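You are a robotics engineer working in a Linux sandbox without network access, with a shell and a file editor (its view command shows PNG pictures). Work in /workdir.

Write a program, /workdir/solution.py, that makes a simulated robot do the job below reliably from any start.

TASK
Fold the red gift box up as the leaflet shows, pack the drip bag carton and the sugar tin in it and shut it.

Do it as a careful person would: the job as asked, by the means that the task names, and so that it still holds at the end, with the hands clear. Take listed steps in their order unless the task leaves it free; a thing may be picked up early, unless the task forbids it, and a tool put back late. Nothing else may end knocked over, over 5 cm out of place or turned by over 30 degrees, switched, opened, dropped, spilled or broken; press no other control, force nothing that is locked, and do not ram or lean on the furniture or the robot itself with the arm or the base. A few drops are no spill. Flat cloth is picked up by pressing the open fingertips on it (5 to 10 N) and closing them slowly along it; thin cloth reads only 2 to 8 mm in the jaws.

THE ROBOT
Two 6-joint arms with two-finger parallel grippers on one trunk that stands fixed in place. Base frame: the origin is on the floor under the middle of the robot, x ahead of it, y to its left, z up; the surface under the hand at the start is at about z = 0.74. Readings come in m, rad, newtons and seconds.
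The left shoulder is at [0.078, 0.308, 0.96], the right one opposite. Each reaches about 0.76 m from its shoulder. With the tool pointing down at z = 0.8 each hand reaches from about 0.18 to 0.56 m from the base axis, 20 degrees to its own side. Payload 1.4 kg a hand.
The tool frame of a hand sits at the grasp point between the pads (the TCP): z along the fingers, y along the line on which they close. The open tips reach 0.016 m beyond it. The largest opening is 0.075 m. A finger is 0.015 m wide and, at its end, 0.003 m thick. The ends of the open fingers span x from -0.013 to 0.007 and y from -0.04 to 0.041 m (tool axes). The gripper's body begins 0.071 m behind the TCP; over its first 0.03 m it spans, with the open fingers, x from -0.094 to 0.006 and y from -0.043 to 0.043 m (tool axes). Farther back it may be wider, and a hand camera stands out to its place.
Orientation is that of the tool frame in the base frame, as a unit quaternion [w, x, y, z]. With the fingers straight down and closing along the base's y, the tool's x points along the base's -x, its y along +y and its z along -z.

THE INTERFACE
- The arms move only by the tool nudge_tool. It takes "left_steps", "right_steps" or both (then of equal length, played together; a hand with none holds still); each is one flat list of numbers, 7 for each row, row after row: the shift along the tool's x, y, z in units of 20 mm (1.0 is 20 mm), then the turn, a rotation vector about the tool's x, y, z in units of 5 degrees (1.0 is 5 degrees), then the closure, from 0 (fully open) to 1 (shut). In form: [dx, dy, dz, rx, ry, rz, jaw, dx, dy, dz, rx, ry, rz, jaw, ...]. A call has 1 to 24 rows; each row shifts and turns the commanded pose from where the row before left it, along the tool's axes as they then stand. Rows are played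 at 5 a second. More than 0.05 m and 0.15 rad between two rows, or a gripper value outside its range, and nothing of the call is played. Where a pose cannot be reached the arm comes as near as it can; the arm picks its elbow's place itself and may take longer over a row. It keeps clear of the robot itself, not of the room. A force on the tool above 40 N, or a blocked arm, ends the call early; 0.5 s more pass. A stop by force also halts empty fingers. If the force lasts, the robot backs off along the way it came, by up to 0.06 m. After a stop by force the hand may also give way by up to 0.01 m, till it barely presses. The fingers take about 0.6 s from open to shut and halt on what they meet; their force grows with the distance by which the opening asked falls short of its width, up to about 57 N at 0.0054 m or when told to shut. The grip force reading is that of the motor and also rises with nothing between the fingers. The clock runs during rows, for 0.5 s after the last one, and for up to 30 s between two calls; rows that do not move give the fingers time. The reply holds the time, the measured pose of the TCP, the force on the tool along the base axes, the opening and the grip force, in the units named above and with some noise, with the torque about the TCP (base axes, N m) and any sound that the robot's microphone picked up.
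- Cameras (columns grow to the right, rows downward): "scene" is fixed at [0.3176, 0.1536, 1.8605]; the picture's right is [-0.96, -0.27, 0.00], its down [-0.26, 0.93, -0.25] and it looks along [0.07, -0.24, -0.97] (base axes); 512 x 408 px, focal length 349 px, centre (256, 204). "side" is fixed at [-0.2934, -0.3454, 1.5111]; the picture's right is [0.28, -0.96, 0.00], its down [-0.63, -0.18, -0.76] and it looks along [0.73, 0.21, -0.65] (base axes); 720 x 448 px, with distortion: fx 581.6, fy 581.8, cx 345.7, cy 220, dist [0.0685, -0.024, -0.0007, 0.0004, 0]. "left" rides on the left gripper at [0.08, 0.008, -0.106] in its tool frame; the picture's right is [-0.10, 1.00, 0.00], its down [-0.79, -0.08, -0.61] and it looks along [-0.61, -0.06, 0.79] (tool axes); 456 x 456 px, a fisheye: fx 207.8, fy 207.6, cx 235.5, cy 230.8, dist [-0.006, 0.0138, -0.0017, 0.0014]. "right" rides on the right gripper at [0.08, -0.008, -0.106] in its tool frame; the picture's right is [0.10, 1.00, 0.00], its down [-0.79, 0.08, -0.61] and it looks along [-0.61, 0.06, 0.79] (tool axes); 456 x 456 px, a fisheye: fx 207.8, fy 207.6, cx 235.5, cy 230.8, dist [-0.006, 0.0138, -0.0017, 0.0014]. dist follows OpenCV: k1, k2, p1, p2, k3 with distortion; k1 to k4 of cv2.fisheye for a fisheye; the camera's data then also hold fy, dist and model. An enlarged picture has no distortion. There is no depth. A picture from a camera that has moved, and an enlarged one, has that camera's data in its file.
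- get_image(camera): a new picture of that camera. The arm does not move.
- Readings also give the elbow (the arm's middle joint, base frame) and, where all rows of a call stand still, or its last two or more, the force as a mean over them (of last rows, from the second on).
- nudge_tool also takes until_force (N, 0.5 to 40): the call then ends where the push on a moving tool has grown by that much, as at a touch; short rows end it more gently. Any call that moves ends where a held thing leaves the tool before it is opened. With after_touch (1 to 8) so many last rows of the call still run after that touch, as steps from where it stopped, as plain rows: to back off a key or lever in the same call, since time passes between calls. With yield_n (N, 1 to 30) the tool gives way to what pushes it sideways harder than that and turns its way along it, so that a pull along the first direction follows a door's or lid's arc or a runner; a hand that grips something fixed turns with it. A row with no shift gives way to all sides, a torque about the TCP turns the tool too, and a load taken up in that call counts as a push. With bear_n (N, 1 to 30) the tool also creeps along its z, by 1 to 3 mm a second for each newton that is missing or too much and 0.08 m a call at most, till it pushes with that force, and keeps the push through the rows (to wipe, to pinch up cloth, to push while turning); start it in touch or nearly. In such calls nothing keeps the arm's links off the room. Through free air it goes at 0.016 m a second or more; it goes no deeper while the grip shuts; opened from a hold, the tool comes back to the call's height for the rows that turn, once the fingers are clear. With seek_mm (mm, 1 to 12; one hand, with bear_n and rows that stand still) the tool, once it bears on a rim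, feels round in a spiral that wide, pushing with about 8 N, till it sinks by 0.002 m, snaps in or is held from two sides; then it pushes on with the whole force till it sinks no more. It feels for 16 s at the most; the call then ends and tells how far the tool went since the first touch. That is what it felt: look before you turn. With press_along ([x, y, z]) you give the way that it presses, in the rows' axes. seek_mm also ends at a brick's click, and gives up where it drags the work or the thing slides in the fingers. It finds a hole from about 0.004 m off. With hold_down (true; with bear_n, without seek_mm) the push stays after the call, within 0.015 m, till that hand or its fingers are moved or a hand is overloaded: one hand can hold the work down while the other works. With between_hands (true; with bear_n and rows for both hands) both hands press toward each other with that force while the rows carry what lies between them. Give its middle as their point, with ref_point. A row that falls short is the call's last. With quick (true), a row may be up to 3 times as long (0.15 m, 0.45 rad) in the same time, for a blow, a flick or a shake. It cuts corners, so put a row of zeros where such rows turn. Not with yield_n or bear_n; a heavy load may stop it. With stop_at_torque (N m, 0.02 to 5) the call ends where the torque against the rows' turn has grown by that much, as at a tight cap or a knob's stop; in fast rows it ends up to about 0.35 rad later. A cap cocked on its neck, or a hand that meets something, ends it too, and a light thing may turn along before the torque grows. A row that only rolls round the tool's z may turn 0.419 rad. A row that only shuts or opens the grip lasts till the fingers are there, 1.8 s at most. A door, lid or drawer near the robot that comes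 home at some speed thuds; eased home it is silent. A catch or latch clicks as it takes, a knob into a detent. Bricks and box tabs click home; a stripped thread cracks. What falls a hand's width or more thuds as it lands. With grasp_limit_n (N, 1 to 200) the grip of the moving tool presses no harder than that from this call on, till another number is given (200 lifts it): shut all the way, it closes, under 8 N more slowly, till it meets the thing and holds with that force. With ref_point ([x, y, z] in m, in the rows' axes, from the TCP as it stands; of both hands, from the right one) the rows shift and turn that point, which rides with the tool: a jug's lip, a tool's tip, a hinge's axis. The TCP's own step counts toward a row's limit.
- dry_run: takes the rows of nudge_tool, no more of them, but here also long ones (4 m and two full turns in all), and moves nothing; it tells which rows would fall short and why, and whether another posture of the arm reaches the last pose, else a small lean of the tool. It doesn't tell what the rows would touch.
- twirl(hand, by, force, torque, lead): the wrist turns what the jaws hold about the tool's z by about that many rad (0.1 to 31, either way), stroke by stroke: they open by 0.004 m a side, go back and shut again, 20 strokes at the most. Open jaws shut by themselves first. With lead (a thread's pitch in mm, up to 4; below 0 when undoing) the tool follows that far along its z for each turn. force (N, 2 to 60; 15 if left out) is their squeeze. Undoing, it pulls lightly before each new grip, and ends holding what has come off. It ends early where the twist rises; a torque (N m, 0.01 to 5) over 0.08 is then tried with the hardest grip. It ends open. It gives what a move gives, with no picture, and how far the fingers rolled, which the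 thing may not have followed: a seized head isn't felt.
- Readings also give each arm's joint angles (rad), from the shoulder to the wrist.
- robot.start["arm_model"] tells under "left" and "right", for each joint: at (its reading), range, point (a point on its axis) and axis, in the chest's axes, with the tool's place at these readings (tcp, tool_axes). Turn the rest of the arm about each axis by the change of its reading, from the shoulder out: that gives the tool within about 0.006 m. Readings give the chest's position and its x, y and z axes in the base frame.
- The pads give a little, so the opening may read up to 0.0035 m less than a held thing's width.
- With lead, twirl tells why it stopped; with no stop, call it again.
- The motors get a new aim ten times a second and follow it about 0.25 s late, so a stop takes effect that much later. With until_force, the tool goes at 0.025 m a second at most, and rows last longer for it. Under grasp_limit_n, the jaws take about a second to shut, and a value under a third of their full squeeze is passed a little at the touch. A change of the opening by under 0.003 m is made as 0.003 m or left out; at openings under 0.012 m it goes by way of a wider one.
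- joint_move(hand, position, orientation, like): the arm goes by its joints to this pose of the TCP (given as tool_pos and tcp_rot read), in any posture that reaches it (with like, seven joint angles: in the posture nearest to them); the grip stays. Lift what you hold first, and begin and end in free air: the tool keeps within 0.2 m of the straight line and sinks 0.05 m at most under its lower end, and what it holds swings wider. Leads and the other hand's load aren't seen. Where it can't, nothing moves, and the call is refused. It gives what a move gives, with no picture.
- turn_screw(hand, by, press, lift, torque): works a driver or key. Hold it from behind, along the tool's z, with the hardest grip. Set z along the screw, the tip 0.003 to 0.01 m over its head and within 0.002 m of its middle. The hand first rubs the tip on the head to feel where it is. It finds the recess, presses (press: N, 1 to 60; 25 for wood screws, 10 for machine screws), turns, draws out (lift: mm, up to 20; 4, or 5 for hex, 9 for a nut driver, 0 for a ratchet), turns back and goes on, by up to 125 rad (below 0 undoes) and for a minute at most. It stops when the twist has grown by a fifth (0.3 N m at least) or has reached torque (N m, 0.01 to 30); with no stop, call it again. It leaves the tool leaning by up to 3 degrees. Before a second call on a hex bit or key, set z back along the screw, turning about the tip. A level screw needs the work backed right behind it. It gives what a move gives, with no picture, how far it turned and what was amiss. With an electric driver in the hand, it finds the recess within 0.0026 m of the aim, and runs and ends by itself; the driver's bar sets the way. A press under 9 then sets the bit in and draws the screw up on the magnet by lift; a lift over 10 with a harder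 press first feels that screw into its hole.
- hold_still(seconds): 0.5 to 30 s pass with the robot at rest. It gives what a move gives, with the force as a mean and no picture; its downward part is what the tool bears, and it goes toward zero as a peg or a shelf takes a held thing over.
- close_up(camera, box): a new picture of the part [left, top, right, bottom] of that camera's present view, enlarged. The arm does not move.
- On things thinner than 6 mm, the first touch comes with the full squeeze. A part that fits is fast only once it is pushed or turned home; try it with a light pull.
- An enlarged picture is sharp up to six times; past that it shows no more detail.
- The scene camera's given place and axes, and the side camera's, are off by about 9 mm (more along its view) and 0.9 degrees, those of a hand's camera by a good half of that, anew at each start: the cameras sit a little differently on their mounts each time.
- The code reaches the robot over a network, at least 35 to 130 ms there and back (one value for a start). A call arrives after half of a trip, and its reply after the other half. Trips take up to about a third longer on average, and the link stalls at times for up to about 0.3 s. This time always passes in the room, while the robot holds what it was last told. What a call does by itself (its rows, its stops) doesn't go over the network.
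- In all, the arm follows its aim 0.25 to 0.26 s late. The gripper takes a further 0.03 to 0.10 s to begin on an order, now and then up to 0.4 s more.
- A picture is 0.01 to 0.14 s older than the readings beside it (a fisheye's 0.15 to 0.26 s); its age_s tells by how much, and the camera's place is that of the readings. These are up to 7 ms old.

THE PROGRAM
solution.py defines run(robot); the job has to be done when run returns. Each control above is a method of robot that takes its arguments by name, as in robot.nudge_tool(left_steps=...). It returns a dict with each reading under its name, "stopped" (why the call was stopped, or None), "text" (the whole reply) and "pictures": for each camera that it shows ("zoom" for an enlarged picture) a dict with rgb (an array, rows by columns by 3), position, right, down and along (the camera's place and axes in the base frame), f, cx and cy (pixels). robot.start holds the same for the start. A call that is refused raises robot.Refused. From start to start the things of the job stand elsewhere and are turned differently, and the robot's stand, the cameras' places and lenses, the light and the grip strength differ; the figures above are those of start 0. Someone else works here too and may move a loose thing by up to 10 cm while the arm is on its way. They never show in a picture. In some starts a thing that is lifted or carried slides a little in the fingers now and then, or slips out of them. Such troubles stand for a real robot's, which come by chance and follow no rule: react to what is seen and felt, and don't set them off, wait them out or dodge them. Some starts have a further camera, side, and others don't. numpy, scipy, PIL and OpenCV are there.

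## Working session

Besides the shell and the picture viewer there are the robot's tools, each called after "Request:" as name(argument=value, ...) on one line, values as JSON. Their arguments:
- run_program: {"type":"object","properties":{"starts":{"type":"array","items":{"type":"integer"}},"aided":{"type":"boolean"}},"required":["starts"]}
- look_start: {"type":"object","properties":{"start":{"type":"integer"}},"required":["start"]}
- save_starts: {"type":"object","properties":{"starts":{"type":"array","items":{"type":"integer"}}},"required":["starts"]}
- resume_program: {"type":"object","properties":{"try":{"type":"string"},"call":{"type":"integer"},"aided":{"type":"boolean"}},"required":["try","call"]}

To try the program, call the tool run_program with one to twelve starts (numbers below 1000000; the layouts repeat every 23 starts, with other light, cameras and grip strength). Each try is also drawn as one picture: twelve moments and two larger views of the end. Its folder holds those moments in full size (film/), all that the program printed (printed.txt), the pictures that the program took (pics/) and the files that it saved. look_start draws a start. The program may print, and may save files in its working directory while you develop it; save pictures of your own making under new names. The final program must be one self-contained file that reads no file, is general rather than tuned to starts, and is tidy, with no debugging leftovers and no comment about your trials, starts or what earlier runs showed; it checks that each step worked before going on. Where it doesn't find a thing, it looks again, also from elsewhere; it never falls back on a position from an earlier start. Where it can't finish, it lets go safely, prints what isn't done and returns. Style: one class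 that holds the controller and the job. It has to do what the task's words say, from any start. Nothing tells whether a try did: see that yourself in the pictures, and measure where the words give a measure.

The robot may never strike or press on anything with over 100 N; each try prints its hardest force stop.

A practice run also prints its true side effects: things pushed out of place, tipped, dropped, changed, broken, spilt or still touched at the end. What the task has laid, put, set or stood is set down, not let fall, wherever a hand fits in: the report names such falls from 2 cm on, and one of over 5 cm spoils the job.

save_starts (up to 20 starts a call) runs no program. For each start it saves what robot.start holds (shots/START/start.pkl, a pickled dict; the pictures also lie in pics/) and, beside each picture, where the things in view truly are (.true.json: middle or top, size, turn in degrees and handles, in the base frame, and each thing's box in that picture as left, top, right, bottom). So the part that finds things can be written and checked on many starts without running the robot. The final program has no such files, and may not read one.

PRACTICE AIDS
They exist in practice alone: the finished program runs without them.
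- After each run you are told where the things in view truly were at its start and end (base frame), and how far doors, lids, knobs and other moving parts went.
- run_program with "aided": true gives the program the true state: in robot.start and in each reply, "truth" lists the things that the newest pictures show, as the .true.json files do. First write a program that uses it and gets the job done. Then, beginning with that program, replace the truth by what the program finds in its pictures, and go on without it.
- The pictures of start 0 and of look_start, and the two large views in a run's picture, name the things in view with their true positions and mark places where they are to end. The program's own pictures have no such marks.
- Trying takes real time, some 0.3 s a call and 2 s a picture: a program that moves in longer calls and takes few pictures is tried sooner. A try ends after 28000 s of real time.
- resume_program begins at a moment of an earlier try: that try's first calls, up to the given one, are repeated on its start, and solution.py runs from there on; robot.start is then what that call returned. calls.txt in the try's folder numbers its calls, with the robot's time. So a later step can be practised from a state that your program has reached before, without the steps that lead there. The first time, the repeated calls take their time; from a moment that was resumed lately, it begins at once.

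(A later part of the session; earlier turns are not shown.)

Request:
run_program(starts=[207,208,209,210,211,212,213,214,222,225,226,229])

```text
start 207: the program ran to its end; ended at 1904 s after 757 calls; force stops 1, the hardest at 40 N; side effects: none; picture: runs/110_start207/film.png
truly, at the start (base frame, m): red gift box middle [0.478, -0.076, 0.733], turned -97.0 degrees; drip bag carton middle [0.609, 0.228, 0.74], turned 20.0 degrees; red gift box inside top [0.482, -0.077, 0.734], turned -97.0 degrees; sugar tin middle [0.293, -0.398, 0.74], turned -60.0 degrees; red gift box right front ear middle [0.382, -0.179, 0.733], turned to -0.0 degrees (shut 90.0, open 0.0); red gift box right inner wall middle [0.454, -0.263, 0.733], turned to 0.0 degrees (shut 90.0, open 0.0); red gift box right wall top middle [0.458, -0.231, 0.733], turned to 0.0 degrees (shut 90.0, open 0.0); red gift box right outer wall middle [0.462, -0.198, 0.733], turned to -0.0 degrees (shut 90.0, open 0.0); red gift box front wall middle [0.396, -0.066, 0.733], turned to 0.0 degrees (shut 90.0, open 0.0); red gift box right back ear middle [0.545, -0.2, 0.733], turned to 0.0 degrees (shut 90.0, open 0.0); red gift box back wall middle [0.561, -0.087, 0.733], turned to -0.0 degrees (shut 90.0, open 0.0); red gift box left front ear middle [0.411, 0.047, 0.733], turned to -0.0 degrees (shut 90.0, open 0.0); red gift box right lid wing middle [0.629, -0.2, 0.733], turned to 0.0 degrees (shut 90.0, open 0.0); red gift box left outer wall middle [0.494, 0.046, 0.733], turned to -0.0 degrees (shut 90.0, open 0.0); red gift box left inner wall middle [0.502, 0.11, 0.733], turned to 0.0 degrees (shut 90.0, open 0.0); leaflet middle [0.64, -0.488, 0.864], turned -119.0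 degrees
truly, at the end (base frame, m): red gift box middle [0.406, -0.007, 0.733], turned -91.0 degrees; drip bag carton middle [0.403, -0.005, 0.743], turned -92.0 degrees; red gift box inside top [0.41, -0.007, 0.734], turned -91.0 degrees; sugar tin middle [0.403, -0.002, 0.761], turned 88.0 degrees; leaflet middle [0.64, -0.488, 0.864], turned -119.0 degrees; red gift box right wall top middle [0.403, -0.097, 0.792], turned to 93.6 degrees (shut 90.0, open 0.0); red gift box right outer wall middle [0.403, -0.101, 0.762], turned to 89.5 degrees (shut 90.0, open 0.0); red gift box left wall top middle [0.408, 0.083, 0.792], turned to 92.5 degrees (shut 90.0, open 0.0); red gift box right front ear middle [0.373, -0.097, 0.761], turned to 89.5 degrees (shut 90.0, open 0.0); red gift box right inner wall middle [0.403, -0.094, 0.762], turned to 85.7 degrees (shut 90.0, open 0.0); red gift box right lid wing middle [0.404, -0.088, 0.768], turned to 92.5 degrees (shut 90.0, open 0.0); red gift box right back ear middle [0.433, -0.098, 0.76], turned to 89.5 degrees (shut 90.0, open 0.0); red gift box left front ear middle [0.377, 0.084, 0.761], turned to 89.5 degrees (shut 90.0, open 0.0); red gift box left outer wall middle [0.408, 0.086, 0.762], turned to 89.5 degrees (shut 90.0, open 0.0); red gift box left inner wall middle [0.408, 0.079, 0.762], turned to 86.8 degrees (shut 90.0, open 0.0); red gift box left lid wing middle [0.408, 0.074, 0.768], turned to 92.9 degrees (shut 90.0, open 0.0)
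truly, parts that move: red gift box right front ear turns from 90 (shut) to 0 (open) degrees: -0 at the start, -29.9 to 157.1 on the way, 89.5 at the end; red gift box right inner wall turns from 90 (shut) to 0 (open) degrees: 0 at the start, 0 to 106.2 on the way, 85.7 at the end; red gift box right wall top turns from 90 (shut) to 0 (open) degrees: 0 at the start, 0 to 98.5 on the way, 93.6 at the end; red gift box right outer wall turns from 90 (shut) to 0 (open) degrees: -0 at the start, -0.2 to 90.4 on the way, 89.5 at the end; red gift box front wall turns from 90 (shut) to 0 (open) degrees: 0 at the start, 0 to 147.4 on the way, 89.2 at the end; red gift box right back ear turns from 90 (shut) to 0 (open) degrees: 0 at the start, -75.1 to 152.2 on the way, 89.5 at the end; red gift box back wall turns from 90 (shut) to 0 (open) degrees: -0 at the start, -0.2 to 160 on the way, 91.3 at the end; red gift box left front ear turns from 90 (shut) to 0 (open) degrees: -0 at the start, -29.9 to 155.4 on the way, 89.5 at the end
folding the left side: stopped in row 2 (left hand): the force on the tool passed its limit at 40 N (the readings are from after the stop); the commanded pose is now the measured one
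folding the left side: the tabs are not home
The box is folded, packed and shut.

start 208: the program ran to its end; ended at 1398 s after 620 calls; force stops 1, the hardest at 72 N; side effects: none; picture: runs/110_start208/film.png
truly, at the start (base frame, m): red gift box middle [0.446, -0.007, 0.742], turned -59.0 degrees; drip bag carton middle [0.507, 0.315, 0.749], turned -146.0 degrees; red gift box inside top [0.45, -0.005, 0.743], turned -59.0 degrees; sugar tin middle [0.461, -0.354, 0.749], turned -160.0 degrees; red gift box left inner wall middle [0.348, 0.154, 0.742], turned to 0.0 degrees (shut 90.0, open 0.0); red gift box left wall top middle [0.365, 0.127, 0.742], turned to 0.0 degrees (shut 90.0, open 0.0); red gift box left front ear middle [0.317, 0.048, 0.742], turned to -0.0 degrees (shut 90.0, open 0.0); red gift box left outer wall middle [0.382, 0.098, 0.742], turned to -0.0 degrees (shut 90.0, open 0.0); red gift box right front ear middle [0.435, -0.146, 0.742], turned to -0.0 degrees (shut 90.0, open 0.0); red gift box front wall middle [0.375, -0.05, 0.742], turned to 0.0 degrees (shut 90.0, open 0.0); red gift box left back ear middle [0.457, 0.133, 0.742], turned to 0.0 degrees (shut 90.0, open 0.0); red gift box right outer wall middle [0.51, -0.112, 0.742], turned to -0.0 degrees (shut 90.0, open 0.0); red gift box right wall top middle [0.527, -0.14, 0.742], turned to 0.0 degrees (shut 90.0, open 0.0); red gift box right inner wall middle [0.544, -0.168, 0.742], turned to 0.0 degrees (shut 90.0, open 0.0); red gift box back wall middle [0.518, 0.037, 0.742], turned to -0.0 degrees (shut 90.0, open 0.0); red gift box left lid wing middle [0.534, 0.168, 0.742], turned to 0.0 degrees (shut 90.0, open 0.0)
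truly, at the end (base frame, m): red gift box middle [0.384, 0.042, 0.742], turned -112.0 degrees; drip bag carton middle [0.539, 0.366, 0.749], turned -146.0 degrees; red gift box inside top [0.388, 0.041, 0.743], turned -112.0 degrees; sugar tin middle [0.461, -0.354, 0.749], turned -160.0 degrees; red gift box left inner wall middle [0.454, 0.217, 0.743], turned to 0.0 degrees (shut 90.0, open 0.0); red gift box left wall top middle [0.442, 0.187, 0.742], turned to 0.0 degrees (shut 90.0, open 0.0); red gift box left front ear middle [0.389, 0.137, 0.77], turned to 90.9 degrees (shut 90.0, open 0.0); red gift box right lid wing middle [0.43, -0.088, 0.842], turned to -0.1 degrees (shut 90.0, open 0.0); red gift box right inner wall middle [0.327, -0.1, 0.789], turned to 33.6 degrees (shut 90.0, open 0.0); red gift box left outer wall middle [0.43, 0.156, 0.742], turned to 0.4 degrees (shut 90.0, open 0.0); red gift box right wall top middle [0.327, -0.1, 0.757], turned to 47.9 degrees (shut 90.0, open 0.0); red gift box left lid wing middle [0.507, 0.104, 0.842], turned to 0.1 degrees (shut 90.0, open 0.0); red gift box left back ear middle [0.447, 0.114, 0.772], turned to 89.8 degrees (shut 90.0, open 0.0); red gift box right outer wall middle [0.338, -0.071, 0.748], turned to 11.8 degrees (shut 90.0, open 0.0); red gift box right back ear middle [0.379, -0.056, 0.772], turned to 84.2 degrees (shut 90.0, open 0.0); red gift box front wall middle [0.334, 0.062, 0.771], turned to 89.9 degrees (shut 90.0, open 0.0)
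truly, parts that move: red gift box left inner wall turns from 90 (shut) to 0 (open) degrees: 0 at the start, 0 to 0 on the way, 0 at the end; red gift box left wall top turns from 90 (shut) to 0 (open) degrees: 0 at the start, 0 to 0 on the way, 0 at the end; red gift box left front ear turns from 90 (shut) to 0 (open) degrees: -0 at the start, -50.5 to 156.3 on the way, 90.9 at the end; red gift box left outer wall turns from 90 (shut) to 0 (open) degrees: -0 at the start, -0.1 to 0.8 on the way, 0.4 at the end; red gift box right front ear turns from 90 (shut) to 0 (open) degrees: -0 at the start, -50.5 to 157.8 on the way, 75.1 at the end; red gift box front wall turns from 90 (shut) to 0 (open) degrees: 0 at the start, 0 to 152.6 on the way, 89.9 at the end; red gift box left back ear turns from 90 (shut) to 0 (open) degrees: 0 at the start, -75.1 to 154.4 on the way, 89.8 at the end; red gift box right outer wall turns from 90 (shut) to 0 (open) degrees: -0 at the start, -0.1 to 90.7 on the way, 11.8 at the end
folding the right side: the tabs are not home
folding the right side: stopped in row 6 (right hand): the arm was blocked (hand on something outside); the commanded pose is now the measured one
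folding the right side: stopped in row 6 (right hand): the arm was blocked (hand on something outside); the commanded pose is now the measured one
folding the right side: out of reach, approached as far as the arm can: row 3 (row 3: the arm would meet the robot's body; short by 0.018 m and 0.07 rad)
folding the right side: out of reach, approached as far as the arm can: row 1 (row 1: the arm would meet the robot's body; short by 0.005 m and 0.0 rad)
right hand: it found no way there; nothing moved
right hand: it found no way there; nothing moved
right hand: it found no way there; nothing moved
right hand: it found no way there; nothing moved
letting go: out of reach, approached as far as the arm can: row 1 (row 1: the arm would meet the robot's body; short by 0.009 m and 0.017 rad)
right hand: it found no way there; nothing moved
letting go: out of reach, approached as far as the arm can: row 1 (row 1: the arm would meet the robot's body; short by 0.012 m and 0.035 rad)
right hand: it found no way there; nothing moved
right hand: it found no way there; nothing moved
right hand: it found no way there; nothing moved
right hand: it found no way there; nothing moved
right hand: it found no way there; nothing moved
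letting go: out of reach, approached as far as the arm can: row 1 (row 1: the arm would meet the robot's body; short by 0.012 m and 0.035 rad)
right hand: it found no way there; nothing moved
folding the right side: out of reach, approached as far as the arm can: row 1 (row 1: the arm would meet the robot's body; short by 0.006 m and 0.017 rad)
Not finished (folding the right side failed 6 times): the sides are not folded, the things are not packed, the lid is not shut

start 209: the program ran to its end; ended at 1591 s after 634 calls; force stops 0; side effects: none; picture: runs/110_start209/film.png
truly, at the start (base frame, m): red gift box middle [0.315, 0.004, 0.748], turned -73.0 degrees; drip bag carton middle [0.353, 0.331, 0.756], turned -40.0 degrees; red gift box inside top [0.318, 0.005, 0.75], turned -73.0 degrees; sugar tin middle [0.501, -0.225, 0.756], turned -54.0 degrees; red gift box right outer wall middle [0.351, -0.114, 0.748], turned to -0.0 degrees (shut 90.0, open 0.0); red gift box right wall top middle [0.361, -0.145, 0.748], turned to 0.0 degrees (shut 90.0, open 0.0); red gift box right front ear middle [0.27, -0.129, 0.748], turned to -0.0 degrees (shut 90.0, open 0.0); red gift box right back ear middle [0.427, -0.08, 0.748], turned to 0.0 degrees (shut 90.0, open 0.0); red gift box right inner wall middle [0.371, -0.176, 0.748], turned to 0.0 degrees (shut 90.0, open 0.0); red gift box front wall middle [0.235, -0.021, 0.748], turned to 0.0 degrees (shut 90.0, open 0.0); red gift box back wall middle [0.394, 0.029, 0.748], turned to -0.0 degrees (shut 90.0, open 0.0); red gift box right lid wing middle [0.504, -0.045, 0.748], turned to 0.0 degrees (shut 90.0, open 0.0); red gift box lid middle [0.472, 0.053, 0.748], turned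 to -0.0 degrees (shut 90.0, open 0.0); red gift box left outer wall middle [0.278, 0.121, 0.748], turned to -0.0 degrees (shut 90.0, open 0.0); red gift box left front ear middle [0.202, 0.088, 0.748], turned to -0.0 degrees (shut 90.0, open 0.0); red gift box left back ear middle [0.359, 0.137, 0.748], turned to 0.0 degrees (shut 90.0, open 0.0)
truly, at the end (base frame, m): red gift box middle [0.422, 0.001, 0.748], turned -91.0 degrees; drip bag carton middle [0.422, 0.003, 0.759], turned -90.0 degrees; red gift box inside top [0.426, 0.001, 0.75], turned -91.0 degrees; sugar tin middle [0.421, 0.002, 0.777], turned 89.0 degrees; red gift box right wall top middle [0.421, -0.089, 0.807], turned to 93.6 degrees (shut 90.0, open 0.0); red gift box right front ear middle [0.391, -0.089, 0.777], turned to 89.5 degrees (shut 90.0, open 0.0); red gift box right outer wall middle [0.421, -0.093, 0.778], turned to 89.5 degrees (shut 90.0, open 0.0); red gift box left wall top middle [0.424, 0.091, 0.807], turned to 93.6 degrees (shut 90.0, open 0.0); red gift box right inner wall middle [0.421, -0.086, 0.778], turned to 85.7 degrees (shut 90.0, open 0.0); red gift box right lid wing middle [0.422, -0.081, 0.783], turned to 91.6 degrees (shut 90.0, open 0.0); red gift box left front ear middle [0.393, 0.091, 0.777], turned to 89.5 degrees (shut 90.0, open 0.0); red gift box right back ear middle [0.451, -0.09, 0.776], turned to 89.5 degrees (shut 90.0, open 0.0); red gift box left outer wall middle [0.424, 0.094, 0.778], turned to 89.5 degrees (shut 90.0, open 0.0); red gift box left inner wall middle [0.424, 0.087, 0.778], turned to 85.7 degrees (shut 90.0, open 0.0); red gift box left lid wing middle [0.424, 0.082, 0.783], turned to 92.3 degrees (shut 90.0, open 0.0);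 red gift box left back ear middle [0.453, 0.091, 0.776], turned to 89.5 degrees (shut 90.0, open 0.0)
truly, parts that move: red gift box right outer wall turns from 90 (shut) to 0 (open) degrees: -0 at the start, -0.3 to 90.4 on the way, 89.5 at the end; red gift box right wall top turns from 90 (shut) to 0 (open) degrees: 0 at the start, 0 to 98.3 on the way, 93.6 at the end; red gift box right front ear turns from 90 (shut) to 0 (open) degrees: -0 at the start, -24.9 to 159.5 on the way, 89.5 at the end; red gift box right back ear turns from 90 (shut) to 0 (open) degrees: 0 at the start, -75.4 to 150.8 on the way, 89.5 at the end; red gift box right inner wall turns from 90 (shut) to 0 (open) degrees: 0 at the start, 0 to 106.3 on the way, 85.7 at the end; red gift box front wall turns from 90 (shut) to 0 (open) degrees: 0 at the start, 0 to 145.3 on the way, 89.2 at the end; red gift box back wall turns from 90 (shut) to 0 (open) degrees: -0 at the start, -0.1 to 160.1 on the way, 91.2 at the end; red gift box right lid wing turns from 90 (shut) to 0 (open) degrees: 0 at the start, 0 to 156.6 on the way, 91.6 at the end
The box is folded, packed and shut.

start 210: the program ran to its end; ended at 1602 s after 619 calls; force stops 0; side effects: none; picture: runs/110_start210/film.png
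truly, at the start (base frame, m): red gift box middle [0.42, 0.067, 0.746], turned -150.0 degrees; drip bag carton middle [0.504, 0.302, 0.753], turned -64.0 degrees; red gift box inside top [0.422, 0.063, 0.747], turned -150.0 degrees; sugar tin middle [0.289, -0.351, 0.753], turned 56.0 degrees; red gift box right inner wall middle [0.256, -0.026, 0.746], turned to 0.0 degrees (shut 90.0, open 0.0); red gift box right wall top middle [0.284, -0.01, 0.746], turned to 0.0 degrees (shut 90.0, open 0.0); red gift box right outer wall middle [0.313, 0.006, 0.746], turned to -0.0 degrees (shut 90.0, open 0.0); red gift box right back ear middle [0.362, -0.061, 0.746], turned to 0.0 degrees (shut 90.0, open 0.0); red gift box right front ear middle [0.281, 0.082, 0.746], turned to -0.0 degrees (shut 90.0, open 0.0); red gift box right lid wing middle [0.412, -0.129, 0.746], turned to 0.0 degrees (shut 90.0, open 0.0); red gift box back wall middle [0.461, -0.006, 0.746], turned to -0.0 degrees (shut 90.0, open 0.0); red gift box lid middle [0.502, -0.077, 0.746], turned to -0.0 degrees (shut 90.0, open 0.0); red gift box front wall middle [0.379, 0.139, 0.746], turned to 0.0 degrees (shut 90.0, open 0.0); red gift box tuck flap middle [0.54, -0.145, 0.746], turned to -0.0 degrees (shut 90.0, open 0.0); red gift box left back ear middle [0.559, 0.052, 0.746], turned to 0.0 degrees (shut 90.0, open 0.0); red gift box left outer wall middle [0.527, 0.128, 0.746], turned to -0.0 degrees (shut 90.0, open 0.0)
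truly, at the end (base frame, m): red gift box middle [0.412, 0.002, 0.746], turned -92.0 degrees; drip bag carton middle [0.407, 0.002, 0.756], turned -91.0 degrees; red gift box inside top [0.416, 0.002, 0.747], turned -92.0 degrees; sugar tin middle [0.411, -0.003, 0.774], turned -91.0 degrees; red gift box right wall top middle [0.409, -0.088, 0.805], turned to 93.6 degrees (shut 90.0, open 0.0); red gift box left wall top middle [0.415, 0.092, 0.805], turned to 92.8 degrees (shut 90.0, open 0.0); red gift box right front ear middle [0.379, -0.087, 0.774], turned to 89.5 degrees (shut 90.0, open 0.0); red gift box right outer wall middle [0.409, -0.091, 0.776], turned to 89.5 degrees (shut 90.0, open 0.0); red gift box left front ear middle [0.384, 0.093, 0.774], turned to 89.5 degrees (shut 90.0, open 0.0); red gift box right inner wall middle [0.409, -0.084, 0.775], turned to 85.7 degrees (shut 90.0, open 0.0); red gift box left outer wall middle [0.415, 0.096, 0.776], turned to 89.5 degrees (shut 90.0, open 0.0); red gift box right lid wing middle [0.41, -0.079, 0.781], turned to 91.7 degrees (shut 90.0, open 0.0); red gift box right back ear middle [0.439, -0.089, 0.773], turned to 89.5 degrees (shut 90.0, open 0.0); red gift box left inner wall middle [0.415, 0.089, 0.775], turned to 86.5 degrees (shut 90.0, open 0.0); red gift box left lid wing middle [0.415, 0.083, 0.781], turned to 93.7 degrees (shut 90.0, open 0.0); red gift box left back ear middle [0.444, 0.091, 0.773], turned to 89.5 degrees (shut 90.0, open 0.0)
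truly, parts that move: red gift box right inner wall turns from 90 (shut) to 0 (open) degrees: 0 at the start, 0 to 110 on the way, 85.7 at the end; red gift box right wall top turns from 90 (shut) to 0 (open) degrees: 0 at the start, 0 to 98.7 on the way, 93.6 at the end; red gift box right outer wall turns from 90 (shut) to 0 (open) degrees: -0 at the start, -0.1 to 90.4 on the way, 89.5 at the end; red gift box right back ear turns from 90 (shut) to 0 (open) degrees: 0 at the start, -74.4 to 150.9 on the way, 89.5 at the end; red gift box right front ear turns from 90 (shut) to 0 (open) degrees: -0 at the start, -33.6 to 158.1 on the way, 89.5 at the end; red gift box right lid wing turns from 90 (shut) to 0 (open) degrees: 0 at the start, 0 to 156.4 on the way, 91.7 at the end; red gift box back wall turns from 90 (shut) to 0 (open) degrees: -0 at the start, -0.2 to 159.8 on the way, 91.1 at the end; red gift box lid turns from 90 (shut) to 0 (open) degrees: -0 at the start, -63.9 to 91.4 on the way, 91.4 at the end
putting the drip bag carton aside: the drip bag carton has moved
The box is folded, packed and shut.

start 211: the program ran to its end; ended at 1631 s after 642 calls; force stops 0; side effects: none; picture: runs/110_start211/film.png
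truly, at the start (base frame, m): red gift box middle [0.344, 0.077, 0.746], turned -51.0 degrees; drip bag carton middle [0.375, 0.367, 0.754], turned -17.0 degrees; red gift box inside top [0.347, 0.08, 0.748], turned -51.0 degrees; sugar tin middle [0.5, -0.23, 0.754], turned -4.0 degrees; red gift box front wall middle [0.28, 0.024, 0.746], turned to 0.0 degrees (shut 90.0, open 0.0); red gift box right front ear middle [0.353, -0.063, 0.746], turned to -0.0 degrees (shut 90.0, open 0.0); red gift box right outer wall middle [0.422, -0.018, 0.746], turned to -0.0 degrees (shut 90.0, open 0.0); red gift box right wall top middle [0.443, -0.044, 0.746], turned to 0.0 degrees (shut 90.0, open 0.0); red gift box left front ear middle [0.209, 0.113, 0.746], turned to -0.0 degrees (shut 90.0, open 0.0); red gift box right inner wall middle [0.463, -0.068, 0.746], turned to 0.0 degrees (shut 90.0, open 0.0); red gift box left outer wall middle [0.266, 0.172, 0.746], turned to -0.0 degrees (shut 90.0, open 0.0); red gift box right back ear middle [0.48, 0.041, 0.746], turned to 0.0 degrees (shut 90.0, open 0.0); red gift box back wall middle [0.409, 0.13, 0.746], turned to -0.0 degrees (shut 90.0, open 0.0); red gift box left wall top middle [0.245, 0.198, 0.746], turned to 0.0 degrees (shut 90.0, open 0.0); red gift box left inner wall middle [0.225, 0.223, 0.746], turned to 0.0 degrees (shut 90.0, open 0.0); red gift box left back ear middle [0.336, 0.217, 0.746], turned to 0.0 degrees (shut 90.0, open 0.0)
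truly, at the end (base frame, m): red gift box middle [0.417, 0.01, 0.746], turned -84.0 degrees; drip bag carton middle [0.414, 0.014, 0.757], turned -83.0 degrees; red gift box inside top [0.421, 0.01, 0.748], turned -84.0 degrees; sugar tin middle [0.418, 0.009, 0.775], turned 97.0 degrees; red gift box left wall top middle [0.408, 0.099, 0.805], turned to 93.6 degrees (shut 90.0, open 0.0); red gift box right wall top middle [0.426, -0.08, 0.805], turned to 93.2 degrees (shut 90.0, open 0.0); red gift box right front ear middle [0.396, -0.083, 0.775], turned to 89.5 degrees (shut 90.0, open 0.0); red gift box left outer wall middle [0.408, 0.103, 0.776], turned to 89.5 degrees (shut 90.0, open 0.0); red gift box left front ear middle [0.378, 0.096, 0.775], turned to 89.5 degrees (shut 90.0, open 0.0); red gift box right outer wall middle [0.427, -0.083, 0.776], turned to 89.5 degrees (shut 90.0, open 0.0); red gift box left inner wall middle [0.408, 0.096, 0.776], turned to 85.7 degrees (shut 90.0, open 0.0); red gift box left lid wing middle [0.41, 0.091, 0.781], turned to 91.6 degrees (shut 90.0, open 0.0); red gift box right inner wall middle [0.426, -0.076, 0.776], turned to 86.1 degrees (shut 90.0, open 0.0); red gift box left back ear middle [0.438, 0.102, 0.774], turned to 89.5 degrees (shut 90.0, open 0.0); red gift box right lid wing middle [0.426, -0.071, 0.781], turned to 91.5 degrees (shut 90.0, open 0.0); red gift box right back ear middle [0.456, -0.077, 0.774], turned to 89.5 degrees (shut 90.0, open 0.0)
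truly, parts that move: red gift box front wall turns from 90 (shut) to 0 (open) degrees: 0 at the start, 0 to 148.4 on the way, 89.3 at the end; red gift box right front ear turns from 90 (shut) to 0 (open) degrees: -0 at the start, -34.2 to 159.6 on the way, 89.5 at the end; red gift box right outer wall turns from 90 (shut) to 0 (open) degrees: -0 at the start, -0.1 to 90.4 on the way, 89.5 at the end; red gift box right wall top turns from 90 (shut) to 0 (open) degrees: 0 at the start, 0 to 98.3 on the way, 93.2 at the end; red gift box left front ear turns from 90 (shut) to 0 (open) degrees: -0 at the start, -34.2 to 154.7 on the way, 89.5 at the end; red gift box right inner wall turns from 90 (shut) to 0 (open) degrees: 0 at the start, 0 to 109 on the way, 86.1 at the end; red gift box left outer wall turns from 90 (shut) to 0 (open) degrees: -0 at the start, -0 to 90.4 on the way, 89.5 at the end; red gift box right back ear turns from 90 (shut) to 0 (open) degrees: 0 at the start, -76.8 to 152.5 on the way, 89.5 at the end
The box is folded, packed and shut.

start 212: the program ran to its end; ended at 1694 s after 662 calls; force stops 0; side effects: none; picture: runs/110_start212/film.png
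truly, at the start (base frame, m): red gift box middle [0.436, -0.041, 0.745], turned -61.0 degrees; drip bag carton middle [0.412, 0.249, 0.752], turned -156.0 degrees; red gift box inside top [0.44, -0.039, 0.746], turned -61.0 degrees; sugar tin middle [0.654, -0.212, 0.752], turned 38.0 degrees; red gift box right front ear middle [0.42, -0.18, 0.745], turned to -0.0 degrees (shut 90.0, open 0.0); red gift box front wall middle [0.364, -0.081, 0.745], turned to 0.0 degrees (shut 90.0, open 0.0); red gift box right outer wall middle [0.496, -0.148, 0.745], turned to -0.0 degrees (shut 90.0, open 0.0); red gift box right wall top middle [0.512, -0.177, 0.745], turned to 0.0 degrees (shut 90.0, open 0.0); red gift box right inner wall middle [0.528, -0.205, 0.745], turned to 0.0 degrees (shut 90.0, open 0.0); red gift box left front ear middle [0.31, 0.019, 0.745], turned to -0.0 degrees (shut 90.0, open 0.0); red gift box right back ear middle [0.563, -0.1, 0.745], turned to 0.0 degrees (shut 90.0, open 0.0); red gift box back wall middle [0.51, 0.0, 0.745], turned to -0.0 degrees (shut 90.0, open 0.0); red gift box left outer wall middle [0.377, 0.067, 0.745], turned to -0.0 degrees (shut 90.0, open 0.0); red gift box left wall top middle [0.361, 0.096, 0.745], turned to 0.0 degrees (shut 90.0, open 0.0); red gift box left back ear middle [0.453, 0.099, 0.745], turned to 0.0 degrees (shut 90.0, open 0.0); red gift box left inner wall middle [0.345, 0.124, 0.745], turned to 0.0 degrees (shut 90.0, open 0.0)
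truly, at the end (base frame, m): red gift box middle [0.419, -0.009, 0.745], turned -86.0 degrees; drip bag carton middle [0.418, -0.021, 0.755], turned 94.0 degrees; red gift box inside top [0.423, -0.009, 0.746], turned -86.0 degrees; sugar tin middle [0.415, -0.008, 0.773], turned 94.0 degrees; red gift box right wall top middle [0.425, -0.099, 0.804], turned to 93.6 degrees (shut 90.0, open 0.0); red gift box left wall top middle [0.413, 0.081, 0.804], turned to 93.6 degrees (shut 90.0, open 0.0); red gift box right front ear middle [0.395, -0.101, 0.773], turned to 89.5 degrees (shut 90.0, open 0.0); red gift box left outer wall middle [0.413, 0.084, 0.775], turned to 89.5 degrees (shut 90.0, open 0.0); red gift box right outer wall middle [0.426, -0.102, 0.775], turned to 89.5 degrees (shut 90.0, open 0.0); red gift box left front ear middle [0.382, 0.079, 0.773], turned to 89.5 degrees (shut 90.0, open 0.0); red gift box right inner wall middle [0.425, -0.095, 0.774], turned to 85.7 degrees (shut 90.0, open 0.0); red gift box left inner wall middle [0.413, 0.077, 0.774], turned to 85.7 degrees (shut 90.0, open 0.0); red gift box left lid wing middle [0.414, 0.073, 0.78], turned to 90.3 degrees (shut 90.0, open 0.0); red gift box right lid wing middle [0.426, -0.09, 0.78], turned to 92.1 degrees (shut 90.0, open 0.0); red gift box left back ear middle [0.442, 0.083, 0.773], turned to 89.5 degrees (shut 90.0, open 0.0); red gift box right back ear middle [0.455, -0.097, 0.773], turned to 89.5 degrees (shut 90.0, open 0.0)
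truly, parts that move: red gift box right front ear turns from 90 (shut) to 0 (open) degrees: -0 at the start, -31.5 to 158 on the way, 89.5 at the end; red gift box front wall turns from 90 (shut) to 0 (open) degrees: 0 at the start, 0 to 147.8 on the way, 89.2 at the end; red gift box right outer wall turns from 90 (shut) to 0 (open) degrees: -0 at the start, -0.1 to 90.4 on the way, 89.5 at the end; red gift box right wall top turns from 90 (shut) to 0 (open) degrees: 0 at the start, 0 to 98.4 on the way, 93.6 at the end; red gift box right inner wall turns from 90 (shut) to 0 (open) degrees: 0 at the start, 0 to 106.8 on the way, 85.7 at the end; red gift box left front ear turns from 90 (shut) to 0 (open) degrees: -0 at the start, -31.5 to 154.9 on the way, 89.5 at the end; red gift box right back ear turns from 90 (shut) to 0 (open) degrees: 0 at the start, -74.3 to 151.6 on the way, 89.5 at the end; red gift box back wall turns from 90 (shut) to 0 (open) degrees: -0 at the start, -0.2 to 159.7 on the way, 91.2 at the end
The box is folded, packed and shut.

start 213: the program ran to its end; ended at 1654 s after 650 calls; force stops 1, the hardest at 40 N; side effects: none; picture: runs/110_start213/film.png
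truly, at the start (base frame, m): red gift box middle [0.525, -0.054, 0.733], turned 65.0 degrees; drip bag carton middle [0.443, 0.302, 0.74], turned 60.0 degrees; red gift box inside top [0.521, -0.052, 0.734], turned 65.0 degrees; sugar tin middle [0.522, -0.341, 0.74], turned 30.0 degrees; red gift box tuck flap middle [0.304, 0.05, 0.733], turned to -0.0 degrees (shut 90.0, open 0.0); red gift box lid middle [0.375, 0.017, 0.733], turned to -0.0 degrees (shut 90.0, open 0.0); red gift box right lid wing middle [0.419, 0.11, 0.733], turned to 0.0 degrees (shut 90.0, open 0.0); red gift box left lid wing middle [0.33, -0.077, 0.733], turned to 0.0 degrees (shut 90.0, open 0.0); red gift box back wall middle [0.449, -0.018, 0.733], turned to -0.0 degrees (shut 90.0, open 0.0); red gift box right back ear middle [0.499, 0.084, 0.733], turned to 0.0 degrees (shut 90.0, open 0.0); red gift box left back ear middle [0.402, -0.122, 0.733], turned to 0.0 degrees (shut 90.0, open 0.0); red gift box right outer wall middle [0.577, 0.057, 0.733], turned to -0.0 degrees (shut 90.0, open 0.0); red gift box left outer wall middle [0.472, -0.165, 0.733], turned to -0.0 degrees (shut 90.0, open 0.0); red gift box right wall top middle [0.591, 0.087, 0.733], turned to 0.0 degrees (shut 90.0, open 0.0); red gift box left inner wall middle [0.444, -0.224, 0.733], turned to 0.0 degrees (shut 90.0, open 0.0); red gift box left wall top middle [0.458, -0.195, 0.733], turned to 0.0 degrees (shut 90.0, open 0.0)
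truly, at the end (base frame, m): red gift box middle [0.409, -0.001, 0.733], turned -90.0 degrees; drip bag carton middle [0.408, -0.003, 0.743], turned -90.0 degrees; red gift box inside top [0.413, -0.001, 0.734], turned -90.0 degrees; sugar tin middle [0.408, 0.002, 0.761], turned 90.0 degrees; red gift box left wall top middle [0.408, 0.089, 0.792], turned to 93.6 degrees (shut 90.0, open 0.0); red gift box right wall top middle [0.409, -0.091, 0.792], turned to 93.6 degrees (shut 90.0, open 0.0); red gift box left front ear middle [0.378, 0.089, 0.761], turned to 89.5 degrees (shut 90.0, open 0.0); red gift box left outer wall middle [0.408, 0.092, 0.762], turned to 89.5 degrees (shut 90.0, open 0.0); red gift box right front ear middle [0.378, -0.091, 0.761], turned to 89.5 degrees (shut 90.0, open 0.0); red gift box right outer wall middle [0.409, -0.095, 0.762], turned to 89.5 degrees (shut 90.0, open 0.0); red gift box left inner wall middle [0.408, 0.085, 0.762], turned to 85.7 degrees (shut 90.0, open 0.0); red gift box right inner wall middle [0.409, -0.087, 0.762], turned to 85.7 degrees (shut 90.0, open 0.0); red gift box left lid wing middle [0.409, 0.079, 0.768], turned to 93.8 degrees (shut 90.0, open 0.0); red gift box right lid wing middle [0.409, -0.082, 0.768], turned to 93.1 degrees (shut 90.0, open 0.0); red gift box left back ear middle [0.438, 0.089, 0.76], turned to 89.5 degrees (shut 90.0, open 0.0); red gift box right back ear middle [0.438, -0.091, 0.76], turned to 89.5 degrees (shut 90.0, open 0.0)
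truly, parts that move: red gift box tuck flap turns from 90 (shut) to 0 (open) degrees: -0 at the start, -4 to 122.4 on the way, 88.3 at the end; red gift box lid turns from 90 (shut) to 0 (open) degrees: -0 at the start, -63.1 to 91.3 on the way, 91.3 at the end; red gift box right lid wing turns from 90 (shut) to 0 (open) degrees: 0 at the start, 0 to 159.1 on the way, 93.1 at the end; red gift box left lid wing turns from 90 (shut) to 0 (open) degrees: 0 at the start, 0 to 160 on the way, 93.8 at the end; red gift box back wall turns from 90 (shut) to 0 (open) degrees: -0 at the start, -0.1 to 159.8 on the way, 91.2 at the end; red gift box right back ear turns from 90 (shut) to 0 (open) degrees: 0 at the start, -74.5 to 155.1 on the way, 89.5 at the end; red gift box left back ear turns from 90 (shut) to 0 (open) degrees: 0 at the start, -74.5 to 155.3 on the way, 89.5 at the end; red gift box right outer wall turns from 90 (shut) to 0 (open) degrees: -0 at the start, -0.1 to 90.4 on the way, 89.5 at the end
putting the drip bag carton aside: the drip bag carton has moved
The box is folded, packed and shut.

start 214: the program ran to its end; ended at 1551 s after 622 calls; force stops 0; side effects: none; picture: runs/110_start214/film.png
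truly, at the start (base frame, m): red gift box middle [0.482, -0.034, 0.732], turned -168.0 degrees; drip bag carton middle [0.461, 0.22, 0.739], turned -179.0 degrees; red gift box inside top [0.483, -0.038, 0.733], turned -168.0 degrees; sugar tin middle [0.384, -0.451, 0.739], turned -155.0 degrees; red gift box right lid wing middle [0.415, -0.218, 0.732], turned to 0.0 degrees (shut 90.0, open 0.0); red gift box right back ear middle [0.388, -0.138, 0.732], turned to 0.0 degrees (shut 90.0, open 0.0); red gift box lid middle [0.516, -0.196, 0.732], turned to -0.0 degrees (shut 90.0, open 0.0); red gift box tuck flap middle [0.532, -0.272, 0.732], turned to -0.0 degrees (shut 90.0, open 0.0); red gift box right wall top middle [0.329, -0.066, 0.732], turned to 0.0 degrees (shut 90.0, open 0.0); red gift box right inner wall middle [0.298, -0.073, 0.732], turned to 0.0 degrees (shut 90.0, open 0.0); red gift box right outer wall middle [0.361, -0.06, 0.732], turned to -0.0 degrees (shut 90.0, open 0.0); red gift box back wall middle [0.499, -0.116, 0.732], turned to -0.0 degrees (shut 90.0, open 0.0); red gift box left lid wing middle [0.618, -0.175, 0.732], turned to 0.0 degrees (shut 90.0, open 0.0); red gift box right front ear middle [0.354, 0.023, 0.732], turned to -0.0 degrees (shut 90.0, open 0.0); red gift box left back ear middle [0.61, -0.091, 0.732], turned to 0.0 degrees (shut 90.0, open 0.0); red gift box front wall middle [0.464, 0.047, 0.732], turned to 0.0 degrees (shut 90.0, open 0.0)
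truly, at the end (base frame, m): red gift box middle [0.412, -0.007, 0.732], turned -88.0 degrees; drip bag carton middle [0.41, -0.014, 0.742], turned 91.0 degrees; red gift box inside top [0.416, -0.007, 0.733], turned -88.0 degrees; sugar tin middle [0.409, -0.003, 0.76], turned -88.0 degrees; red gift box right wall top middle [0.415, -0.097, 0.791], turned to 93.6 degrees (shut 90.0, open 0.0); red gift box right front ear middle [0.384, -0.098, 0.76], turned to 89.5 degrees (shut 90.0, open 0.0); red gift box right outer wall middle [0.415, -0.1, 0.762], turned to 89.5 degrees (shut 90.0, open 0.0); red gift box left wall top middle [0.408, 0.083, 0.791], turned to 93.6 degrees (shut 90.0, open 0.0); red gift box right inner wall middle [0.415, -0.093, 0.762], turned to 85.7 degrees (shut 90.0, open 0.0); red gift box right lid wing middle [0.415, -0.087, 0.767], turned to 94.2 degrees (shut 90.0, open 0.0); red gift box right back ear middle [0.444, -0.096, 0.76], turned to 89.5 degrees (shut 90.0, open 0.0); red gift box left front ear middle [0.378, 0.082, 0.76], turned to 89.5 degrees (shut 90.0, open 0.0); red gift box left outer wall middle [0.408, 0.087, 0.762], turned to 89.5 degrees (shut 90.0, open 0.0); red gift box left inner wall middle [0.409, 0.079, 0.761], turned to 85.7 degrees (shut 90.0, open 0.0); red gift box left back ear middle [0.438, 0.084, 0.76], turned to 89.5 degrees (shut 90.0, open 0.0); red gift box left lid wing middle [0.41, 0.071, 0.767], turned to 99.7 degrees (shut 90.0, open 0.0)
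truly, parts that move: red gift box right lid wing turns from 90 (shut) to 0 (open) degrees: 0 at the start, 0 to 161.3 on the way, 94.2 at the end; red gift box right back ear turns from 90 (shut) to 0 (open) degrees: 0 at the start, -75.3 to 152.4 on the way, 89.5 at the end; red gift box lid turns from 90 (shut) to 0 (open) degrees: -0 at the start, -67.1 to 91.3 on the way, 91.3 at the end; red gift box tuck flap turns from 90 (shut) to 0 (open) degrees: -0 at the start, -5.2 to 116.1 on the way, 88.2 at the end; red gift box right wall top turns from 90 (shut) to 0 (open) degrees: 0 at the start, 0 to 98.2 on the way, 93.6 at the end; red gift box right inner wall turns from 90 (shut) to 0 (open) degrees: 0 at the start, 0 to 108.9 on the way, 85.7 at the end; red gift box right outer wall turns from 90 (shut) to 0 (open) degrees: -0 at the start, -0.1 to 90.4 on the way, 89.5 at the end; red gift box back wall turns from 90 (shut) to 0 (open) degrees: -0 at the start, -0.2 to 160.1 on the way, 91.2 at the end
The box is folded, packed and shut.

start 222: the program ran to its end; ended at 1572 s after 634 calls; force stops 1, the hardest at 40 N; side effects: none; picture: runs/110_start222/film.png
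truly, at the start (base frame, m): red gift box middle [0.315, -0.066, 0.745], turned -125.0 degrees; drip bag carton middle [0.386, 0.316, 0.753], turned 177.0 degrees; red gift box inside top [0.318, -0.068, 0.747], turned -125.0 degrees; sugar tin middle [0.406, -0.397, 0.753], turned -25.0 degrees; red gift box left front ear middle [0.314, 0.075, 0.745], turned to -0.0 degrees (shut 90.0, open 0.0); red gift box right lid wing middle [0.39, -0.246, 0.745], turned to 0.0 degrees (shut 90.0, open 0.0); red gift box right back ear middle [0.316, -0.206, 0.745], turned to 0.0 degrees (shut 90.0, open 0.0); red gift box left wall top middle [0.405, 0.061, 0.745], turned to 0.0 degrees (shut 90.0, open 0.0); red gift box left outer wall middle [0.386, 0.035, 0.745], turned to -0.0 degrees (shut 90.0, open 0.0); red gift box left inner wall middle [0.424, 0.088, 0.745], turned to 0.0 degrees (shut 90.0, open 0.0); red gift box right outer wall middle [0.244, -0.166, 0.745], turned to -0.0 degrees (shut 90.0, open 0.0); red gift box right wall top middle [0.225, -0.193, 0.745], turned to 0.0 degrees (shut 90.0, open 0.0); red gift box front wall middle [0.247, -0.017, 0.745], turned to 0.0 degrees (shut 90.0, open 0.0); red gift box lid middle [0.45, -0.162, 0.745], turned to -0.0 degrees (shut 90.0, open 0.0); red gift box right inner wall middle [0.206, -0.219, 0.745], turned to 0.0 degrees (shut 90.0, open 0.0); red gift box back wall middle [0.383, -0.114, 0.745], turned to -0.0 degrees (shut 90.0, open 0.0)
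truly, at the end (base frame, m): red gift box middle [0.412, -0.006, 0.745], turned -91.0 degrees; drip bag carton middle [0.409, -0.004, 0.756], turned 89.0 degrees; red gift box inside top [0.416, -0.006, 0.747], turned -91.0 degrees; sugar tin middle [0.411, -0.008, 0.774], turned 89.0 degrees; leaflet middle [0.668, -0.386, 0.877], turned -107.0 degrees; red gift box right wall top middle [0.411, -0.096, 0.804], turned to 93.6 degrees (shut 90.0, open 0.0); red gift box right front ear middle [0.38, -0.095, 0.774], turned to 89.5 degrees (shut 90.0, open 0.0); red gift box right outer wall middle [0.41, -0.099, 0.775], turned to 89.5 degrees (shut 90.0, open 0.0); red gift box left wall top middle [0.413, 0.085, 0.804], turned to 93.6 degrees (shut 90.0, open 0.0); red gift box right inner wall middle [0.411, -0.092, 0.775], turned to 85.7 degrees (shut 90.0, open 0.0); red gift box right lid wing middle [0.411, -0.085, 0.781], turned to 96.6 degrees (shut 90.0, open 0.0); red gift box left front ear middle [0.382, 0.085, 0.774], turned to 89.5 degrees (shut 90.0, open 0.0); red gift box right back ear middle [0.44, -0.096, 0.773], turned to 89.5 degrees (shut 90.0, open 0.0); red gift box left outer wall middle [0.413, 0.088, 0.775], turned to 89.5 degrees (shut 90.0, open 0.0); red gift box left inner wall middle [0.413, 0.081, 0.775], turned to 85.7 degrees (shut 90.0, open 0.0); red gift box left lid wing middle [0.413, 0.075, 0.781], turned to 93.9 degrees (shut 90.0, open 0.0)
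truly, parts that move: red gift box left front ear turns from 90 (shut) to 0 (open) degrees: -0 at the start, -26.5 to 153.7 on the way, 89.5 at the end; red gift box right lid wing turns from 90 (shut) to 0 (open) degrees: 0 at the start, 0 to 167 on the way, 96.6 at the end; red gift box right back ear turns from 90 (shut) to 0 (open) degrees: 0 at the start, -75.1 to 151.3 on the way, 89.5 at the end; red gift box left wall top turns from 90 (shut) to 0 (open) degrees: 0 at the start, 0 to 98.6 on the way, 93.6 at the end; red gift box left outer wall turns from 90 (shut) to 0 (open) degrees: -0 at the start, -0.2 to 90.4 on the way, 89.5 at the end; red gift box left inner wall turns from 90 (shut) to 0 (open) degrees: 0 at the start, 0 to 109.3 on the way, 85.7 at the end; red gift box right outer wall turns from 90 (shut) to 0 (open) degrees: -0 at the start, -0.3 to 90.4 on the way, 89.5 at the end; red gift box right wall top turns from 90 (shut) to 0 (open) degrees: 0 at the start, 0 to 98.6 on the way, 93.6 at the end
The box is folded, packed and shut.

start 225: the program ran to its end; ended at 1624 s after 668 calls; force stops 0; side effects: none; picture: runs/110_start225/film.png
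truly, at the start (base frame, m): red gift box middle [0.377, 0.013, 0.734], turned -37.0 degrees; drip bag carton middle [0.378, 0.374, 0.742], turned 43.0 degrees; red gift box inside top [0.379, 0.017, 0.736], turned -37.0 degrees; sugar tin middle [0.557, -0.22, 0.742], turned 47.0 degrees; red gift box front wall middle [0.326, -0.053, 0.734], turned to 0.0 degrees (shut 90.0, open 0.0); red gift box right front ear middle [0.417, -0.121, 0.734], turned to -0.0 degrees (shut 90.0, open 0.0); red gift box left front ear middle [0.237, 0.017, 0.734], turned to -0.0 degrees (shut 90.0, open 0.0); red gift box right outer wall middle [0.475, -0.061, 0.734], turned to -0.0 degrees (shut 90.0, open 0.0); red gift box left back ear middle [0.337, 0.148, 0.734], turned to 0.0 degrees (shut 90.0, open 0.0); red gift box left outer wall middle [0.279, 0.088, 0.734], turned to -0.0 degrees (shut 90.0, open 0.0); red gift box left wall top middle [0.253, 0.108, 0.734], turned to -0.0 degrees (shut 90.0, open 0.0); red gift box left inner wall middle [0.228, 0.128, 0.734], turned to 0.0 degrees (shut 90.0, open 0.0); red gift box right wall top middle [0.501, -0.081, 0.734], turned to 0.0 degrees (shut 90.0, open 0.0); red gift box back wall middle [0.428, 0.08, 0.734], turned to -0.0 degrees (shut 90.0, open 0.0); red gift box left lid wing middle [0.395, 0.208, 0.734], turned to 0.0 degrees (shut 90.0, open 0.0); red gift box right inner wall middle [0.526, -0.101, 0.734], turned to 0.0 degrees (shut 90.0, open 0.0)
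truly, at the end (base frame, m): red gift box middle [0.394, -0.001, 0.734], turned -89.0 degrees; drip bag carton middle [0.389, 0.0, 0.745], turned -89.0 degrees; red gift box inside top [0.398, -0.001, 0.736], turned -89.0 degrees; sugar tin middle [0.393, 0.001, 0.763], turned 91.0 degrees; red gift box right wall top middle [0.395, -0.091, 0.793], turned to 93.6 degrees (shut 90.0, open 0.0); red gift box left wall top middle [0.392, 0.09, 0.793], turned to 93.4 degrees (shut 90.0, open 0.0); red gift box right front ear middle [0.364, -0.091, 0.763], turned to 89.5 degrees (shut 90.0, open 0.0); red gift box right outer wall middle [0.395, -0.094, 0.764], turned to 89.5 degrees (shut 90.0, open 0.0); red gift box left front ear middle [0.361, 0.089, 0.763], turned to 89.5 degrees (shut 90.0, open 0.0); red gift box left outer wall middle [0.392, 0.093, 0.764], turned to 89.5 degrees (shut 90.0, open 0.0); red gift box right inner wall middle [0.395, -0.087, 0.764], turned to 85.7 degrees (shut 90.0, open 0.0); red gift box right lid wing middle [0.396, -0.082, 0.769], turned to 92.8 degrees (shut 90.0, open 0.0); red gift box left inner wall middle [0.392, 0.086, 0.764], turned to 85.9 degrees (shut 90.0, open 0.0); red gift box left lid wing middle [0.393, 0.081, 0.769], turned to 91.1 degrees (shut 90.0, open 0.0); red gift box right back ear middle [0.425, -0.09, 0.762], turned to 89.5 degrees (shut 90.0, open 0.0); red gift box left back ear middle [0.422, 0.09, 0.762], turned to 89.5 degrees (shut 90.0, open 0.0)
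truly, parts that move: red gift box front wall turns from 90 (shut) to 0 (open) degrees: 0 at the start, 0 to 146.9 on the way, 89.2 at the end; red gift box right front ear turns from 90 (shut) to 0 (open) degrees: -0 at the start, -27.9 to 159.9 on the way, 89.5 at the end; red gift box left front ear turns from 90 (shut) to 0 (open) degrees: -0 at the start, -27.9 to 152.6 on the way, 89.5 at the end; red gift box right outer wall turns from 90 (shut) to 0 (open) degrees: -0 at the start, -0.4 to 90.4 on the way, 89.5 at the end; red gift box left back ear turns from 90 (shut) to 0 (open) degrees: 0 at the start, -76.4 to 152.4 on the way, 89.5 at the end; red gift box left outer wall turns from 90 (shut) to 0 (open) degrees: -0 at the start, -0.3 to 90.4 on the way, 89.5 at the end; red gift box left wall top turns from 90 (shut) to 0 (open) degrees: -0 at the start, -0 to 98.2 on the way, 93.4 at the end; red gift box left inner wall turns from 90 (shut) to 0 (open) degrees: 0 at the start, 0 to 107.5 on the way, 85.9 at the end
packing the sugar tin: the sugar tin has moved
The box is folded, packed and shut.

start 226: the program ran to its end; ended at 1643 s after 650 calls; force stops 0; side effects: none; picture: runs/110_start226/film.png
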